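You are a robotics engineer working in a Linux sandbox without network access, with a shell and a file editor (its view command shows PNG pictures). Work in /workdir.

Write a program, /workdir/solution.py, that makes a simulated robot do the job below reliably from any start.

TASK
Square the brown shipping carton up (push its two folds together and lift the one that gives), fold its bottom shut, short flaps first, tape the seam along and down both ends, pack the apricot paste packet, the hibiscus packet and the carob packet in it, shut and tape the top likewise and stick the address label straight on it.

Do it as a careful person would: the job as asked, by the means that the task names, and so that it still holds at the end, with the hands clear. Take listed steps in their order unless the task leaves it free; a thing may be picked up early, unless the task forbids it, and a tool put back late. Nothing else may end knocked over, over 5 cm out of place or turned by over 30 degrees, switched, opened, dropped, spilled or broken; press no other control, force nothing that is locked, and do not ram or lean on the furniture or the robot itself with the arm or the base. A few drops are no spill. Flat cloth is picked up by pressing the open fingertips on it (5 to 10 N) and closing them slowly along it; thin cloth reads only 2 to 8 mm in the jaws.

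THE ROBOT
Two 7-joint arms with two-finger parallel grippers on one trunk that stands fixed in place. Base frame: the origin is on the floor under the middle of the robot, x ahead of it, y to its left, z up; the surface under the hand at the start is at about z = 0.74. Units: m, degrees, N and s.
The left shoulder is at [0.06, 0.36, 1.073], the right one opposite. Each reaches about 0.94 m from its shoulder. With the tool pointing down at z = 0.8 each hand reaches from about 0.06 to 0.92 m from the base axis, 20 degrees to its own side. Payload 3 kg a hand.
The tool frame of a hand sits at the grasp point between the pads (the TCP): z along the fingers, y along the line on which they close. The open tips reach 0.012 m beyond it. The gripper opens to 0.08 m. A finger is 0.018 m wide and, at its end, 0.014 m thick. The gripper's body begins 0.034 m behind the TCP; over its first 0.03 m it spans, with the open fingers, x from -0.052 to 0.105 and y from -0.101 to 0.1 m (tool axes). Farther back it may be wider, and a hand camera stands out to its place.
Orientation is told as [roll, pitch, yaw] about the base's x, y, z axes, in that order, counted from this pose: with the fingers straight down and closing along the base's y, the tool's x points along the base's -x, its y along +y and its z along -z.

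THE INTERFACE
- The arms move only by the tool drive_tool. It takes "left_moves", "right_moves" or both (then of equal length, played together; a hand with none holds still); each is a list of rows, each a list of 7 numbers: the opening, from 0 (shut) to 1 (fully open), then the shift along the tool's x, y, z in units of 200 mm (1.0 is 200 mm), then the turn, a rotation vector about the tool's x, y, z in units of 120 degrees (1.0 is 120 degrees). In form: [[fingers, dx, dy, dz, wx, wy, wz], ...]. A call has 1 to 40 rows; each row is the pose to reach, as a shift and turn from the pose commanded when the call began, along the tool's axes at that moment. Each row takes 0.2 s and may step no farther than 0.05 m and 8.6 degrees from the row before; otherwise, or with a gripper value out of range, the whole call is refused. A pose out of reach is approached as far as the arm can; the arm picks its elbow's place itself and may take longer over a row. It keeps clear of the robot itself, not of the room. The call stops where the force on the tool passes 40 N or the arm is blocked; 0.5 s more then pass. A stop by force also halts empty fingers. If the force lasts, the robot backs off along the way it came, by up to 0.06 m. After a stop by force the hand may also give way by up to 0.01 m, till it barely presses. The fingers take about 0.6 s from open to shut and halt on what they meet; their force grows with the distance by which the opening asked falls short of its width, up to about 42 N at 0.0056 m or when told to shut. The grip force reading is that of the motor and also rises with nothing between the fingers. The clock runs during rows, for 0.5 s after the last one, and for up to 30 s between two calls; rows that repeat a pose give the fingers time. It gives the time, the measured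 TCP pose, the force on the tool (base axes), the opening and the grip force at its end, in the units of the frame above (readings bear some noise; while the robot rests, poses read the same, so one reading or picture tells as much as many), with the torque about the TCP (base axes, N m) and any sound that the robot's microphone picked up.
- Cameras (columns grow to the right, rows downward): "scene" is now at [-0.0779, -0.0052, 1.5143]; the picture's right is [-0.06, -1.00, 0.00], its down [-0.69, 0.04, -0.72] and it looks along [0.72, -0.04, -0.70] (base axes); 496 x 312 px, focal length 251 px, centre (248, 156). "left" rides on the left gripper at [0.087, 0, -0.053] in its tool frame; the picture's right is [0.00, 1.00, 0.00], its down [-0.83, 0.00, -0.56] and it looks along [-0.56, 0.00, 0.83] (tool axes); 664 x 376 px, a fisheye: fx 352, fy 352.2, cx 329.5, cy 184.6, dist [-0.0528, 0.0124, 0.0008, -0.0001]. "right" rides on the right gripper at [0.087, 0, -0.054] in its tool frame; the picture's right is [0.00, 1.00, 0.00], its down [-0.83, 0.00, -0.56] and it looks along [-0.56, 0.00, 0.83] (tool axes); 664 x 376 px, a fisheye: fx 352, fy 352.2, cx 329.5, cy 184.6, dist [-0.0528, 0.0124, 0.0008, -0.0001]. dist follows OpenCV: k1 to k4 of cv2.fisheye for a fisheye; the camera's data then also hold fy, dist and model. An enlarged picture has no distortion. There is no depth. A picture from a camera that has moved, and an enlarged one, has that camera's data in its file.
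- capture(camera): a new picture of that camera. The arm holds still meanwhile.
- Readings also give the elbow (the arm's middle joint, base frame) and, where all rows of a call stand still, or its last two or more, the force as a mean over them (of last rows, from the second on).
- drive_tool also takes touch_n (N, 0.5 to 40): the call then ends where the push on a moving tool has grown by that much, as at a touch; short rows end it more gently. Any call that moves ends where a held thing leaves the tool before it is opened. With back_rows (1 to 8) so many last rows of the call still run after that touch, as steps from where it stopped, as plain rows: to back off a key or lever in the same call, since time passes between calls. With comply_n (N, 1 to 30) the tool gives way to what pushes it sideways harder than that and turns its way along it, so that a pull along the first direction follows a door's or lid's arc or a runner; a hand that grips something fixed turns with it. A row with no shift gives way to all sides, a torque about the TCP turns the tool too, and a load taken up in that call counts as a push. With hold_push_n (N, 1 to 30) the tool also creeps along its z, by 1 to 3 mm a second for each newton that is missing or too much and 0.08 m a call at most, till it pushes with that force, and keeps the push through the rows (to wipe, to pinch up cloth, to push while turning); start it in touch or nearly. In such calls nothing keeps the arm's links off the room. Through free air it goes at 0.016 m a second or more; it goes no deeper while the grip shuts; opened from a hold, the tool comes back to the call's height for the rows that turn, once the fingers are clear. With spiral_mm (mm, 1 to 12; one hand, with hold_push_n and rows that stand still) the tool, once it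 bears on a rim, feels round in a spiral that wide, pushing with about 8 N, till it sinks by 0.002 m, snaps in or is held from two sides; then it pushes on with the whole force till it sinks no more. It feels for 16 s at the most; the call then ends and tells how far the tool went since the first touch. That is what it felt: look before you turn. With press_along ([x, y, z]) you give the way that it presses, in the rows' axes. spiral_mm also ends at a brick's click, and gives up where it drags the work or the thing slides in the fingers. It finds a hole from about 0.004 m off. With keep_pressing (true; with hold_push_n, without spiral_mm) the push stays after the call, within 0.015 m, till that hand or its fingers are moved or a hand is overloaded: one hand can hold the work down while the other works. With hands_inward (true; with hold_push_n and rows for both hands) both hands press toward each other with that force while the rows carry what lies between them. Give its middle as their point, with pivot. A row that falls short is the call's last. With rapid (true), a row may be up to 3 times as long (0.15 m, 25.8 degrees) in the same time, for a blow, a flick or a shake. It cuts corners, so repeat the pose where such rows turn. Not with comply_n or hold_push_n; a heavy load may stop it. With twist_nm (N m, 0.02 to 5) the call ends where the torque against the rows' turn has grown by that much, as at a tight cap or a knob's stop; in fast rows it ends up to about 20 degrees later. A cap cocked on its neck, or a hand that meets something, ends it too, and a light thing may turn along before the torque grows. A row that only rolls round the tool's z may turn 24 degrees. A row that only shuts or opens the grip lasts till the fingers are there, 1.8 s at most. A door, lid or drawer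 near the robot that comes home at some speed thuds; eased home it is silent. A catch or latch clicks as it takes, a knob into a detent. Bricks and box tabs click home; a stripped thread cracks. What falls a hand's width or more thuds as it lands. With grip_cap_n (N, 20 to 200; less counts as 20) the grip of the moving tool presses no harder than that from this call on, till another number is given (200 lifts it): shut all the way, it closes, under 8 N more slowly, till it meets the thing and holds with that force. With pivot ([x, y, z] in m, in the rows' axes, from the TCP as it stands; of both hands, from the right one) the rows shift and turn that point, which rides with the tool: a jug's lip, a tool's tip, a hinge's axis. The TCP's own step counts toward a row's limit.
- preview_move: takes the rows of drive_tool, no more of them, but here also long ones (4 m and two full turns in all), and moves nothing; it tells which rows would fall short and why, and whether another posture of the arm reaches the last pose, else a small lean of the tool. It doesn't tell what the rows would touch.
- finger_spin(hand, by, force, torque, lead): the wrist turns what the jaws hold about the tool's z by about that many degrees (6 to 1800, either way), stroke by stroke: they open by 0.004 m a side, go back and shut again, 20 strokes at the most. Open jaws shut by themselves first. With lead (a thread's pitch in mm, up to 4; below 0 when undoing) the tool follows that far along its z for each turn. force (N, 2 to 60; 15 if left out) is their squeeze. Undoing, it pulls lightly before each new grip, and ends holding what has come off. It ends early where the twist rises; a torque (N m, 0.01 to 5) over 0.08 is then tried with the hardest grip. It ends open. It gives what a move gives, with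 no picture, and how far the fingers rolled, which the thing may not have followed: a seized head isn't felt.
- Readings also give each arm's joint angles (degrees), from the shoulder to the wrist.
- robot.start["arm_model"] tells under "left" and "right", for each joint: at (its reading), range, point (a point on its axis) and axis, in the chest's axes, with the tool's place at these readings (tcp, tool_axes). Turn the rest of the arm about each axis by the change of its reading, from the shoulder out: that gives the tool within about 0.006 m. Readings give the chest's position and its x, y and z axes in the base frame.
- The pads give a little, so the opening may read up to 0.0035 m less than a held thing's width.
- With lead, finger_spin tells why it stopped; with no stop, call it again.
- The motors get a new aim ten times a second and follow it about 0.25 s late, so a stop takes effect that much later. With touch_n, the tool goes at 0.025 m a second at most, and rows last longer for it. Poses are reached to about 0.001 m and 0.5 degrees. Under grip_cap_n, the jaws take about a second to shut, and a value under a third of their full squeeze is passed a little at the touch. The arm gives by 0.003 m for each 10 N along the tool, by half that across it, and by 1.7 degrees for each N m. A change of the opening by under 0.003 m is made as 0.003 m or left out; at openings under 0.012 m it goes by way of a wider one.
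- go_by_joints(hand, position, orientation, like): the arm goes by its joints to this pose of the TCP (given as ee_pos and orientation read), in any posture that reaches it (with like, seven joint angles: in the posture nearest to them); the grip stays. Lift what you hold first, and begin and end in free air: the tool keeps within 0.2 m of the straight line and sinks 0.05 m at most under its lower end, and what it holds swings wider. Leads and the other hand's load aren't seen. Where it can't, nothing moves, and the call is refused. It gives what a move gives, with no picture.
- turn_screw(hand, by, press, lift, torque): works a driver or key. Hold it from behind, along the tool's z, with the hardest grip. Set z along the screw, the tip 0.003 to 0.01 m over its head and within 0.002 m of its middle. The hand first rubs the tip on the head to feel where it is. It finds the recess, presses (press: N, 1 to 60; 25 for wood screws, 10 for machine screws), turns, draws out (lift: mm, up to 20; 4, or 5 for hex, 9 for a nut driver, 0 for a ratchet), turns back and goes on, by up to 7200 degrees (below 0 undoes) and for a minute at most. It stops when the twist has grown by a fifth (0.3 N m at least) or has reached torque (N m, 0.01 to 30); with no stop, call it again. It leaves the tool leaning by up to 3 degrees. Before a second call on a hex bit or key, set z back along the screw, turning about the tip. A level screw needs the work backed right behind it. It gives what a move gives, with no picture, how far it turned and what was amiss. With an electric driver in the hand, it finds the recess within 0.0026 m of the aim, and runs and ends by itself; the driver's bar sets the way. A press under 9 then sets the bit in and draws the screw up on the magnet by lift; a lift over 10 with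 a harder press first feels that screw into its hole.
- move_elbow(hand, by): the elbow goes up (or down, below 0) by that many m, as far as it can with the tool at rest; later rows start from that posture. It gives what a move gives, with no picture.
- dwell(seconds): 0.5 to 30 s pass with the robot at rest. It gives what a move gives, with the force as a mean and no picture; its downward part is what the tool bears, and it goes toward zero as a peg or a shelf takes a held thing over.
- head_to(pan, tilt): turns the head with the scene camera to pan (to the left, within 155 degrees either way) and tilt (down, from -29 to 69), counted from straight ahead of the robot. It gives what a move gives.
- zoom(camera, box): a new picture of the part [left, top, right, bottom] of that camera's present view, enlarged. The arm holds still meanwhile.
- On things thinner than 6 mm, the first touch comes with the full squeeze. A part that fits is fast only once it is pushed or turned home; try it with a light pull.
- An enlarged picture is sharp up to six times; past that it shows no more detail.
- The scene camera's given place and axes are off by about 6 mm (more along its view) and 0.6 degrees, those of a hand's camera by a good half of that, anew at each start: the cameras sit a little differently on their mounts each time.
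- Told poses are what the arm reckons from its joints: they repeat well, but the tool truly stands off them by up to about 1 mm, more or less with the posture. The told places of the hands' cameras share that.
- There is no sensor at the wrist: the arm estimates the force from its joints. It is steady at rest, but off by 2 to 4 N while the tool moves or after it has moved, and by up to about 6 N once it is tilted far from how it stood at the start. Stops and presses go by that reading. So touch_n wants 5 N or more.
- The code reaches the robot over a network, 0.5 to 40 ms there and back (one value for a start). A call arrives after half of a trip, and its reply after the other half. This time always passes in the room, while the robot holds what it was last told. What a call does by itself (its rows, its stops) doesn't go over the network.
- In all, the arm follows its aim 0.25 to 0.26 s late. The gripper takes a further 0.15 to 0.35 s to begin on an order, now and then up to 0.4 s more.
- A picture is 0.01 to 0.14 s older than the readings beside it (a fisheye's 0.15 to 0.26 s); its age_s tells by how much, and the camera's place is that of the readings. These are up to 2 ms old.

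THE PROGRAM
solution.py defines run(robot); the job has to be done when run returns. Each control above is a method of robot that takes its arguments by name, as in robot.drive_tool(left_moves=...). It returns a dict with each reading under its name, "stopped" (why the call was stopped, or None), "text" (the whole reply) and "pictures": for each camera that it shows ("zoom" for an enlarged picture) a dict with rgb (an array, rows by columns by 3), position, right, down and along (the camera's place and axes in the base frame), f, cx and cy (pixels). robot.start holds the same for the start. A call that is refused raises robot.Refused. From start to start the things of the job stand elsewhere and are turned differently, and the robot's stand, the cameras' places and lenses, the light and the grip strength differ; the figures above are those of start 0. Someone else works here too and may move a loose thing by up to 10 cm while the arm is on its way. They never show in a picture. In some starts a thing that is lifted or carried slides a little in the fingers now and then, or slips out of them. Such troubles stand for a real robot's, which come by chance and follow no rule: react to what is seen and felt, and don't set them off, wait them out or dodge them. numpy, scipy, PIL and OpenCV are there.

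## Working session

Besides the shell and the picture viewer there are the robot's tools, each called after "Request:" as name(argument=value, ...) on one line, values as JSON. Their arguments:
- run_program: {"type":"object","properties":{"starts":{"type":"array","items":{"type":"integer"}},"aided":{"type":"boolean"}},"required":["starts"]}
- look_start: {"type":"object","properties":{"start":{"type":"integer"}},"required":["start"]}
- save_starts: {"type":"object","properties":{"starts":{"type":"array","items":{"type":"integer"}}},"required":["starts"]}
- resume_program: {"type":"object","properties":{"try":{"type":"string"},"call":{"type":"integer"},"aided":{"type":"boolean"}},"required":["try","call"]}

Start 0 reads:
time: 0.0
left_ee_pos: [0.5783, 0.3648, 1.0151]
left_orientation: [0.0, 0.1, 0.0]
left_wrist_force: [0.0, 0.0, 0.0]
left_torque: [0.0, 0.0, 0.0]
left_opening: 0.08
left_grip_force: 0.1
left_joint angles: [-0.3, -1.2, -0.2, 128.8, 0.0, 52.5, -0.5]
left_elbow: [0.1359, 0.3611, 1.3909]
right_ee_pos: [0.6739, -0.1675, 1.0219]
right_orientation: [0.0, 0.0, 0.0]
right_wrist_force: [0.0, 0.0, 0.0]
right_torque: [0.0, 0.0, 0.0]
right_opening: 0.08
right_grip_force: 0.0
right_joint angles: [13.0, 18.9, 4.9, 100.5, -1.8, 60.6, 18.6]
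right_elbow: [0.2341, -0.3129, 1.345]
chest position: [0.0001, 0.0, 1.073]
chest axes: [[1.0, 0.0, 0.0], [0.0, 1.0, 0.0], [0.0, 0.0, 1.0]]
head pan, tilt: [-3.5, 44.1]
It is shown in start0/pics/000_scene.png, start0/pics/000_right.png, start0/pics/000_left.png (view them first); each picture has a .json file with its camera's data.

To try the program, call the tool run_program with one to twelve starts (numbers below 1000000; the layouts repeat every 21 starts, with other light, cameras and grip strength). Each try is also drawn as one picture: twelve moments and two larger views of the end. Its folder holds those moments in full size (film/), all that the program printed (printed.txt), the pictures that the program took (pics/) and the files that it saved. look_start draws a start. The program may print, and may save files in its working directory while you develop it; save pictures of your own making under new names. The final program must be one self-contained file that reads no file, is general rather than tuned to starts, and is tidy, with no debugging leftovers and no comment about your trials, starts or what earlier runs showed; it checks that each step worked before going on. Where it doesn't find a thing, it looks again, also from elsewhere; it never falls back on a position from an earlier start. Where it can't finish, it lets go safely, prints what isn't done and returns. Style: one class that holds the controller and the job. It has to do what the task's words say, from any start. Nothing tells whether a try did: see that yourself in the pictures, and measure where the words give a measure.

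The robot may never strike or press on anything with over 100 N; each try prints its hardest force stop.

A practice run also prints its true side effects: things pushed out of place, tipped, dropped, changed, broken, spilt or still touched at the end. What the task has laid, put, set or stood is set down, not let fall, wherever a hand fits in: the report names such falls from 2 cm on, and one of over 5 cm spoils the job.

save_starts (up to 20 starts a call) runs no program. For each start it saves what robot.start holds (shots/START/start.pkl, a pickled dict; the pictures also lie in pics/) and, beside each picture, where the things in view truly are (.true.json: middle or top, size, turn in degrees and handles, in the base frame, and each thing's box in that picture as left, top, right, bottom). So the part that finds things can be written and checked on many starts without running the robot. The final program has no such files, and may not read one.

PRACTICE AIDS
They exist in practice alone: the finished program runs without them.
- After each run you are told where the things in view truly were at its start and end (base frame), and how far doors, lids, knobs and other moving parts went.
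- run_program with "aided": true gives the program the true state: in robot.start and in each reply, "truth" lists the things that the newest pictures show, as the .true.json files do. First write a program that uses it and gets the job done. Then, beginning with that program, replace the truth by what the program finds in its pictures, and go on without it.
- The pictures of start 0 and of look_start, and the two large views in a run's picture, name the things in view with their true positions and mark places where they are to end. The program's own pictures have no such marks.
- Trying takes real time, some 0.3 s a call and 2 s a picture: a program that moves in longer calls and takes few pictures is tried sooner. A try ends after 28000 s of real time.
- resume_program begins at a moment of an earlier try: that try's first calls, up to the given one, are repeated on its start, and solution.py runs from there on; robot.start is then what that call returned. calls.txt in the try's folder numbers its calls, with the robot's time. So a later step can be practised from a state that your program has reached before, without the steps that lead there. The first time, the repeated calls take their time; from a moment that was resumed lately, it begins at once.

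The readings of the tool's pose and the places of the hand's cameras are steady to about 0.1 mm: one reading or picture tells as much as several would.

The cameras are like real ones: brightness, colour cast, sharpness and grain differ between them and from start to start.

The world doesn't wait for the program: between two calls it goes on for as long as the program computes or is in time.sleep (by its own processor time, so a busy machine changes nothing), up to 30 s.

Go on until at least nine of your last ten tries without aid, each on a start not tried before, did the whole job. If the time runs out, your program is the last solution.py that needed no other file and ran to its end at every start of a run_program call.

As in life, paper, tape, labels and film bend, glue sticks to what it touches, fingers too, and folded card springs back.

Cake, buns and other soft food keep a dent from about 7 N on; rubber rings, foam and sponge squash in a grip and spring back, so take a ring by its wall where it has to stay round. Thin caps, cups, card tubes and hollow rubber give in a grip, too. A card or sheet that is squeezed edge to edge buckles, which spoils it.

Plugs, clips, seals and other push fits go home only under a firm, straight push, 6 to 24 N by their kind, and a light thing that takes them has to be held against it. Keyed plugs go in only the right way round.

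```bash
cd /workdir; ls -laR . | head -50; nproc; free -g; python3 -c "import sys, numpy, scipy, cv2, PIL; print(sys.version, numpy.__version__, scipy.__version__, cv2.__version__, PIL.__version__)"; pip list 2>/dev/null
```

```text
.:
total 16
drwxr-xr-x  4 agent agent 4096 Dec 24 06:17 .
drwxr-xr-x 22 root  root  4096 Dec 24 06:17 ..
drwxr-xr-x  2 agent agent 4096 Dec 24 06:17 pics
drwxr-xr-x  3 agent agent 4096 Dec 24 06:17 start0

./pics:
total 8
drwxr-xr-x 2 agent agent 4096 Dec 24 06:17 .
drwxr-xr-x 4 agent agent 4096 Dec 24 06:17 ..

./start0:
total 12
drwxr-xr-x 3 agent agent 4096 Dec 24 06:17 .
drwxr-xr-x 4 agent agent 4096 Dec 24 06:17 ..
drwxr-xr-x 2 agent agent 4096 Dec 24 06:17 pics

./start0/pics:
total 924
drwxr-xr-x 2 agent agent   4096 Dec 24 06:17 .
drwxr-xr-x 3 agent agent   4096 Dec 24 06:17 ..
-rw-r--r-- 1 agent agent    272 Jan  1  1970 000_left.json
-rw-r--r-- 1 agent agent 334289 Jan  1  1970 000_left.png
-rw-r--r-- 1 agent agent    274 Jan  1  1970 000_right.json
-rw-r--r-- 1 agent agent 343142 Jan  1  1970 000_right.png
-rw-r--r-- 1 agent agent    201 Jan  1  1970 000_scene.json
-rw-r--r-- 1 agent agent 243505 Jan  1  1970 000_scene.png
2
               total        used        free      shared  buff/cache   available
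Mem:               3           0           3           0           0           3
Swap:              0           0           0
3.13.15 (main, Aug  5 2026, 12:25:43) [GCC 15.3.0] 2.3.5 1.16.1 4.12.0 12.3.0
```

View /workdir/start0/pics/000_scene.png

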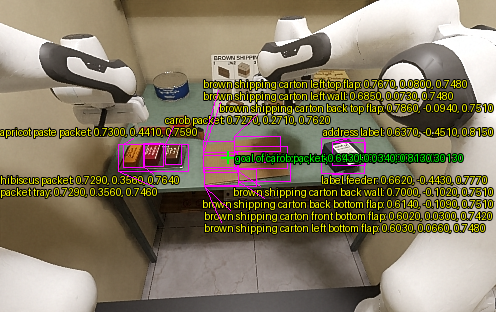

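View /workdir/start0/pics/000_right.png

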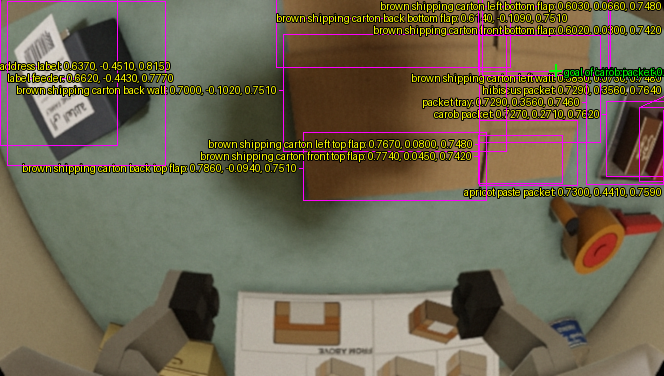

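View /workdir/start0/pics/000_left.png

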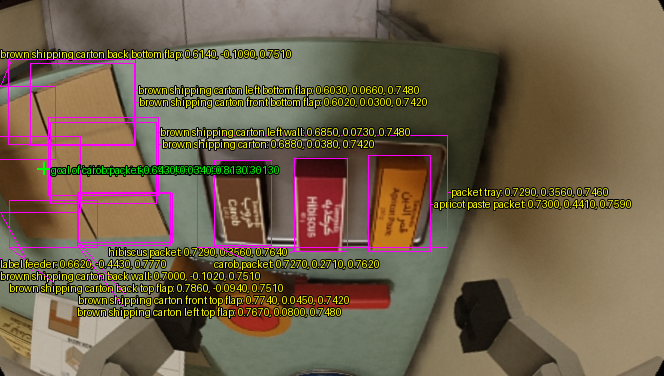

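Request:
save_starts(starts=[0,1,2,3,4,5,6,7,8,9,10,11,12,13,14,15,16,17,18,19])

```text
shots/0: start.pkl, pics/000_scene.true.json, pics/000_right.true.json, pics/000_left.true.json
shots/1: start.pkl, pics/000_scene.true.json, pics/000_right.true.json, pics/000_left.true.json
shots/2: start.pkl, pics/000_scene.true.json, pics/000_right.true.json, pics/000_left.true.json
shots/3: start.pkl, pics/000_scene.true.json, pics/000_right.true.json, pics/000_left.true.json
shots/4: start.pkl, pics/000_scene.true.json, pics/000_right.true.json, pics/000_left.true.json
shots/5: start.pkl, pics/000_scene.true.json, pics/000_right.true.json, pics/000_left.true.json
shots/6: start.pkl, pics/000_scene.true.json, pics/000_right.true.json, pics/000_left.true.json
shots/7: start.pkl, pics/000_scene.true.json, pics/000_right.true.json, pics/000_left.true.json
shots/8: start.pkl, pics/000_scene.true.json, pics/000_right.true.json, pics/000_left.true.json
shots/9: start.pkl, pics/000_scene.true.json, pics/000_right.true.json, pics/000_left.true.json
shots/10: start.pkl, pics/000_scene.true.json, pics/000_right.true.json, pics/000_left.true.json
shots/11: start.pkl, pics/000_scene.true.json, pics/000_right.true.json, pics/000_left.true.json
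shots/12: start.pkl, pics/000_scene.true.json, pics/000_right.true.json, pics/000_left.true.json
shots/13: start.pkl, pics/000_scene.true.json, pics/000_right.true.json, pics/000_left.true.json
shots/14: start.pkl, pics/000_scene.true.json, pics/000_right.true.json, pics/000_left.true.json
shots/15: start.pkl, pics/000_scene.true.json, pics/000_right.true.json, pics/000_left.true.json
shots/16: start.pkl, pics/000_scene.true.json, pics/000_right.true.json, pics/000_left.true.json
shots/17: start.pkl, pics/000_scene.true.json, pics/000_right.true.json, pics/000_left.true.json
shots/18: start.pkl, pics/000_scene.true.json, pics/000_right.true.json, pics/000_left.true.json
shots/19: start.pkl, pics/000_scene.true.json, pics/000_right.true.json, pics/000_left.true.json
```

```bash
cd /workdir; cat start0/pics/*.json; ls -R . | head -40
```

```text
{"position": [0.4914, 0.3646, 1.0687], "right": [0.0002, 1.0, -0.001], "down": [0.8279, 0.0004, 0.5608], "along": [0.5608, -0.0009, -0.8279], "f": 352.0, "cx": 329.5, "cy": 184.6, "fy": 352.2, "dist": [-0.0528, 0.0124, 0.0008, -0.0001], "model": "fisheye", "age_s": 0.155}{"position": [0.5874, -0.1671, 1.0749], "right": [0.0003, 1.0, -0.0006], "down": [0.8272, 0.0001, 0.5619], "along": [0.5619, -0.0007, -0.8272], "f": 352.0, "cx": 329.5, "cy": 184.6, "fy": 352.2, "dist": [-0.0528, 0.0124, 0.0008, -0.0001], "model": "fisheye", "age_s": 0.184}{"position": [-0.0779, -0.0052, 1.5143], "right": [-0.0606, -0.9982, 0.0], "down": [-0.6945, 0.0422, -0.7182], "along": [0.7169, -0.0435, -0.6958], "f": 251.3, "cx": 248.0, "cy": 156.0, "age_s": 0.054}.:
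pics
shots
start0

./pics:

./shots:
0
1
10
11
12
13
14
15
16
17
18
19
2
3
4
5
6
7
8
9

./shots/0:
pics
start.pkl

./shots/0/pics:
000_left.json
000_left.png
000_left.true.json
000_right.json
000_right.png
000_right.true.json
```

```bash
cd /workdir; cat shots/0/pics/000_scene.true.json; echo; cat shots/0/pics/000_right.true.json; python3 -c "
import pickle
d=pickle.load(open('shots/0/start.pkl','rb'))
for k,v in d.items():
    if k=='pictures':
        for c,p in v.items(): print(c,{a:(b if a!='rgb' else b.shape) for a,b in p.items()})
    else: print(k,':',v)
"
```

```text
{"time_s": 0.0, "things": [{"name": "brown shipping carton", "centre": [0.688, 0.038, 0.742], "size": [0.21, 0.101, 0.004], "yaw": -85.0, "tilt": 0, "foot_top_z": [0.74, 0.743]}, {"name": "apricot paste packet", "centre": [0.73, 0.441, 0.759], "size": [0.112, 0.052, 0.03], "yaw": -1.0, "tilt": 0, "foot_top_z": [0.744, 0.774], "box": [123, 144, 144, 167]}, {"name": "brown shipping carton inside", "top": [0.643, 0.034, 0.813], "size": [0.198, 0.128], "yaw": -85.0}, {"name": "hibiscus packet", "centre": [0.729, 0.356, 0.764], "size": [0.1, 0.052, 0.04], "yaw": -1.0, "tilt": 0, "foot_top_z": [0.744, 0.784], "box": [143, 143, 163, 166]}, {"name": "carob packet", "centre": [0.727, 0.271, 0.762], "size": [0.09, 0.05, 0.036], "yaw": -1.0, "tilt": 0, "foot_top_z": [0.744, 0.78], "box": [165, 144, 181, 164]}, {"name": "address label", "centre": [0.637, -0.451, 0.815], "size": [0.076, 0.114, 0.0], "yaw": -73.0, "tilt": 0, "foot_top_z": [0.814, 0.816], "box": [332, 142, 365, 165]}, {"name": "brown shipping carton back wall", "centre": [0.7, -0.102, 0.751], "moves": "turns", "axis": [-1.0, -0.09, 0.0], "pivot": [0.709, -0.206, 0.749], "now": 178.0, "shut_open": [90.0, 0.0], "box": [234, 146, 287, 168]}, {"name":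 "brown shipping carton back bottom flap", "centre": [0.614, -0.109, 0.751], "handles": [[0.59, -0.145, 0.751]], "moves": "turns", "axis": [0.09, -1.0, 0.0], "pivot": [0.65, -0.106, 0.751], "now": 0.0, "shut_open": [90.0, 0.0], "box": [238, 162, 290, 181]}, {"name": "brown shipping carton back top flap", "centre": [0.786, -0.094, 0.751], "handles": [[0.813, -0.092, 0.751]], "moves": "turns", "axis": [-0.09, 1.0, 0.0], "pivot": [0.75, -0.097, 0.751], "now": 0.0, "shut_open": [90.0, 0.0], "box": [234, 136, 280, 151]}, {"name": "packet tray", "centre": [0.729, 0.356, 0.746], "size": [0.27, 0.15, 0.012], "yaw": -91.0, "tilt": 0, "foot_top_z": [0.74, 0.752], "box": [118, 144, 188, 171]}, {"name": "brown shipping carton front bottom flap", "centre": [0.602, 0.03, 0.742], "handles": [[0.572, 0.062, 0.742]], "moves": "turns", "axis": [-0.09, 1.0, 0.0], "pivot": [0.637, 0.033, 0.742], "now": 0.0, "shut_open": [90.0, 0.0], "box": [204, 169, 256, 186]}, {"name": "brown shipping carton left wall", "centre": [0.685, 0.073, 0.748], "moves": "turns", "axis": [-1.0, -0.09, 0.0], "pivot": [0.691, 0.003, 0.749], "now": 2.0, "shut_open": [90.0, 0.0], "box": [203, 152, 237, 172]}, {"name": "brown shipping carton front top flap", "centre": [0.774, 0.045, 0.742], "handles": [[0.801, 0.048, 0.742]], "moves": "turns", "axis": [0.09, -1.0, 0.0], "pivot": [0.738, 0.042, 0.742], "now": 0.0, "shut_open": [90.0, 0.0]}, {"name": "brown shipping carton left bottom flap", "centre": [0.603, 0.066, 0.748], "handles": [[0.577, 0.041, 0.749]], "moves": "turns", "axis": [0.09, -1.0, 0.03], "pivot": [0.638, 0.069, 0.748], "now": 0.0, "shut_open": [90.0, 0.0], "box": [204, 167, 238, 185]}, {"name": "label feeder", "centre": [0.662, -0.443, 0.777], "size": [0.12, 0.118, 0.075], "yaw": -73.0, "tilt": 0, "foot_top_z":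 [0.74, 0.815], "box": [321, 138, 364, 173]}, {"name": "brown shipping carton left top flap", "centre": [0.767, 0.08, 0.748], "handles": [[0.794, 0.082, 0.748]], "moves": "turns", "axis": [-0.09, 1.0, -0.03], "pivot": [0.731, 0.077, 0.748], "now": 0.0, "shut_open": [90.0, 0.0], "box": [203, 141, 234, 155]}]}
{"time_s": 0.0, "things": [{"name": "brown shipping carton", "centre": [0.688, 0.038, 0.742], "size": [0.21, 0.101, 0.004], "yaw": -85.0, "tilt": 0, "foot_top_z": [0.74, 0.743]}, {"name": "apricot paste packet", "centre": [0.73, 0.441, 0.759], "size": [0.112, 0.052, 0.03], "yaw": -1.0, "tilt": 0, "foot_top_z": [0.744, 0.774], "box": [663, 110, 707, 182]}, {"name": "brown shipping carton inside", "top": [0.643, 0.034, 0.813], "size": [0.198, 0.128], "yaw": -85.0}, {"name": "hibiscus packet", "centre": [0.729, 0.356, 0.764], "size": [0.1, 0.052, 0.04], "yaw": -1.0, "tilt": 0, "foot_top_z": [0.744, 0.784], "box": [639, 107, 691, 181]}, {"name": "carob packet", "centre": [0.727, 0.271, 0.762], "size": [0.09, 0.05, 0.036], "yaw": -1.0, "tilt": 0, "foot_top_z": [0.744, 0.78], "box": [606, 101, 665, 176]}, {"name": "address label", "centre": [0.637, -0.451, 0.815], "size": [0.076, 0.114, 0.0], "yaw": -73.0, "tilt": 0, "foot_top_z": [0.814, 0.816], "box": [0, -9, 117, 145]}, {"name": "brown shipping carton back wall", "centre": [0.7, -0.102, 0.751], "moves": "turns", "axis": [-1.0, -0.09, 0.0], "pivot": [0.709, -0.206, 0.749], "now": 178.0, "shut_open": [90.0, 0.0], "box": [283, 34, 506, 151]}, {"name": "brown shipping carton back bottom flap", "centre": [0.614, -0.109, 0.751], "handles": [[0.59, -0.145, 0.751]], "moves": "turns", "axis": [0.09, -1.0, 0.0], "pivot": [0.65, -0.106, 0.751], "now": 0.0, "shut_open": [90.0, 0.0], "box": [276, -35, 510, 67]}, {"name": "brown shipping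 carton back top flap", "centre": [0.786, -0.094, 0.751], "handles": [[0.813, -0.092, 0.751]], "moves": "turns", "axis": [-0.09, 1.0, 0.0], "pivot": [0.75, -0.097, 0.751], "now": 0.0, "shut_open": [90.0, 0.0], "box": [303, 132, 486, 200]}, {"name": "packet tray", "centre": [0.729, 0.356, 0.746], "size": [0.27, 0.15, 0.012], "yaw": -91.0, "tilt": 0, "foot_top_z": [0.74, 0.752], "box": [586, 74, 707, 184]}, {"name": "brown shipping carton front bottom flap", "centre": [0.602, 0.03, 0.742], "handles": [[0.572, 0.062, 0.742]], "moves": "turns", "axis": [-0.09, 1.0, 0.0], "pivot": [0.637, 0.033, 0.742], "now": 0.0, "shut_open": [90.0, 0.0], "box": [478, -33, 608, 71]}, {"name": "brown shipping carton left wall", "centre": [0.685, 0.073, 0.748], "moves": "turns", "axis": [-1.0, -0.09, 0.0], "pivot": [0.691, 0.003, 0.749], "now": 2.0, "shut_open": [90.0, 0.0], "box": [479, 35, 600, 142]}, {"name": "brown shipping carton front top flap", "centre": [0.774, 0.045, 0.742], "handles": [[0.801, 0.048, 0.742]], "moves": "turns", "axis": [0.09, -1.0, 0.0], "pivot": [0.738, 0.042, 0.742], "now": 0.0, "shut_open": [90.0, 0.0], "box": [478, 135, 562, 183]}, {"name": "brown shipping carton left bottom flap", "centre": [0.603, 0.066, 0.748], "handles": [[0.577, 0.041, 0.749]], "moves": "turns", "axis": [0.09, -1.0, 0.03], "pivot": [0.638, 0.069, 0.748], "now": 0.0, "shut_open": [90.0, 0.0], "box": [482, -29, 610, 75]}, {"name": "label feeder", "centre": [0.662, -0.443, 0.777], "size": [0.12, 0.118, 0.075], "yaw": -73.0, "tilt": 0, "foot_top_z": [0.74, 0.815], "box": [7, 1, 165, 165]}, {"name": "brown shipping carton left top flap", "centre": [0.767, 0.08, 0.748], "handles": [[0.794, 0.082, 0.748]], "moves": "turns", "axis": [-0.09, 1.0, -0.03], "pivot": [0.731, 0.077, 0.748], "now": 0.0, "shut_open":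 [90.0, 0.0], "box": [479, 120, 577, 185]}]}stopped : None
text : time: 0.0
left_ee_pos: [0.5783, 0.3648, 1.0151]
left_orientation: [0.0, 0.1, 0.0]
left_wrist_force: [0.0, 0.0, 0.0]
left_torque: [0.0, 0.0, 0.0]
left_opening: 0.08
left_grip_force: 0.1
left_joint angles: [-0.3, -1.2, -0.2, 128.8, 0.0, 52.5, -0.5]
left_elbow: [0.1359, 0.3611, 1.3909]
right_ee_pos: [0.6739, -0.1675, 1.0219]
right_orientation: [0.0, 0.0, 0.0]
right_wrist_force: [0.0, 0.0, 0.0]
right_torque: [0.0, 0.0, 0.0]
right_opening: 0.08
right_grip_force: 0.0
right_joint angles: [13.0, 18.9, 4.9, 100.5, -1.8, 60.6, 18.6]
right_elbow: [0.2341, -0.3129, 1.345]
chest position: [0.0001, 0.0, 1.073]
chest axes: [[1.0, 0.0, 0.0], [0.0, 1.0, 0.0], [0.0, 0.0, 1.0]]
head pan, tilt: [-3.5, 44.1]
time : 0.0
left_ee_pos : [0.5783, 0.3648, 1.0151]
left_orientation : [0.0, 0.1, 0.0]
left_wrist_force : [0.0, 0.0, 0.0]
left_torque : [0.0, 0.0, 0.0]
left_opening : 0.08
left_grip_force : 0.1
left_joint angles : [-0.3, -1.2, -0.2, 128.8, 0.0, 52.5, -0.5]
left_elbow : [0.1359, 0.3611, 1.3909]
right_ee_pos : [0.6739, -0.1675, 1.0219]
right_orientation : [0.0, 0.0, 0.0]
right_wrist_force : [0.0, 0.0, 0.0]
right_torque : [0.0, 0.0, 0.0]
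right_opening : 0.08
right_grip_force : 0.0
right_joint angles : [13.0, 18.9, 4.9, 100.5, -1.8, 60.6, 18.6]
right_elbow : [0.2341, -0.3129, 1.345]
chest position : [0.0001, 0.0, 1.073]
chest axes : [[1.0, 0.0, 0.0], [0.0, 1.0, 0.0], [0.0, 0.0, 1.0]]
head pan, tilt : [-3.5, 44.1]
scene {'position': array([-0.0779, -0.0052,  1.5143]), 'right': array([-0.0606, -0.9982,  0.    ]), 'down': array([-0.6945,  0.0422, -0.7182]), 'along': array([ 0.7169, -0.0435, -0.6958]), 'f': 251.3, 'cx': 248.0, 'cy': 156.0, 'age_s': 0.054, 'rgb': (312, 496, 3)}
right {'position': array([ 0.5874, -0.1671,  1.0749]), 'right': array([ 3.e-04,  1.e+00, -6.e-04]), 'down': array([8.272e-01, 1.000e-04, 5.619e-01]), 'along': array([ 5.619e-01, -7.000e-04, -8.272e-01]), 'f': 352.0, 'cx': 329.5, 'cy': 184.6, 'fy': 352.2, 'dist': array([-0.0528,  0.0124,  0.0008, -0.0001]), 'model': 'fisheye', 'age_s': 0.184, 'rgb': (376, 664, 3)}
left {'position': array([0.4914, 0.3646, 1.0687]), 'right': array([ 2.e-04,  1.e+00, -1.e-03]), 'down': array([8.279e-01, 4.000e-04, 5.608e-01]), 'along': array([ 0.5608, -0.0009, -0.8279]), 'f': 352.0, 'cx': 329.5, 'cy': 184.6, 'fy': 352.2, 'dist': array([-0.0528,  0.0124,  0.0008, -0.0001]), 'model': 'fisheye', 'age_s': 0.155, 'rgb': (376, 664, 3)}
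arm_model : {'left': {'at': [-0.28, -1.24, -0.24, 128.78, 0.01, 52.52, -0.52], 'range': [[-164.0, 164.0], [-99.0, 99.0], [-164.0, 164.0], [6.0, 174.0], [-164.0, 164.0], [-33.0, 179.0], [-209.0, 119.0]], 'point': [[0.06, 0.36, 0.0], [0.06, 0.36, 0.0], [0.0531, 0.36, 0.3159], [0.1356, 0.3607, 0.3177], [0.4904, 0.3639, 0.1492], [0.4904, 0.3639, 0.1492], [0.5782, 0.3647, 0.0421]], 'axis': [[0.0, 0.0, -1.0], [-0.0049, 1.0, 0.0], [0.0217, 0.0001, -0.9998], [-0.0091, 1.0, -0.0001], [-0.7929, -0.0072, 0.6093], [-0.0092, 1.0, -0.0002], [0.0011, 0.0002, 1.0]], 'slides': [False, False, False, False, False, False, False], 'tcp': [0.5781, 0.3647, -0.0579], 'tool_axes': [[-1.0, -0.0001, 0.0011], [-0.0001, 1.0, -0.0002], [-0.0011, -0.0002, -1.0]]}, 'right': {'at': [13.01, 18.94, 4.93, 100.49, -1.84, 60.65, 18.58], 'range': [[-164.0, 164.0], [-99.0, 99.0], [-164.0, 164.0], [6.0, 174.0], [-164.0, 164.0], [-33.0, 179.0], [-209.0, 119.0]], 'point': [[0.06, -0.36, 0.0], [0.06, -0.36, 0.0], [0.1599, -0.3369, 0.2989], [0.2341, -0.3125, 0.2722], [0.5905, -0.1955, 0.1559], [0.5905, -0.1955, 0.1559], [0.6739, -0.1675, 0.0489]], 'axis': [[0.0, 0.0, 1.0], [-0.225, 0.9743, 0.0], [0.3162, 0.073, 0.9459], [-0.3035, 0.9524, 0.0279], [0.8262, 0.2776, -0.4902], [-0.3185, 0.9479, 0.0], [0.0, 0.0, -1.0]], 'slides': [False, False, False, False, False, False, False], 'tcp': [0.6739, -0.1675, -0.0511], 'tool_axes': [[-1.0, 0.0001, 0.0], [0.0001, 1.0, 0.0], [0.0, 0.0, -1.0]]}}
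```

```bash
cd /workdir; mkdir -p tmp; python3 -c "
from PIL import Image
ims=[Image.open(f'shots/{i}/pics/000_scene.png') for i in range(20)]
W,H=ims[0].size
for k in range(2):
    m=Image.new('RGB',(W*3,H*4))
    for i in range(10): m.paste(ims[k*10+i],((i%3)*W,(i//3)*H))
    m.save(f'tmp/scenes{k}.png')
Image.open('shots/0/pics/000_scene.png').resize((W*3,H*3),Image.LANCZOS).save('tmp/s0.png')
Image.open('shots/0/pics/000_right.png').resize((664*2,376*2),Image.LANCZOS).save('tmp/r0.png')
Image.open('shots/0/pics/000_left.png').resize((664*2,376*2),Image.LANCZOS).save('tmp/l0.png')
"
```

```text
(no output)
```

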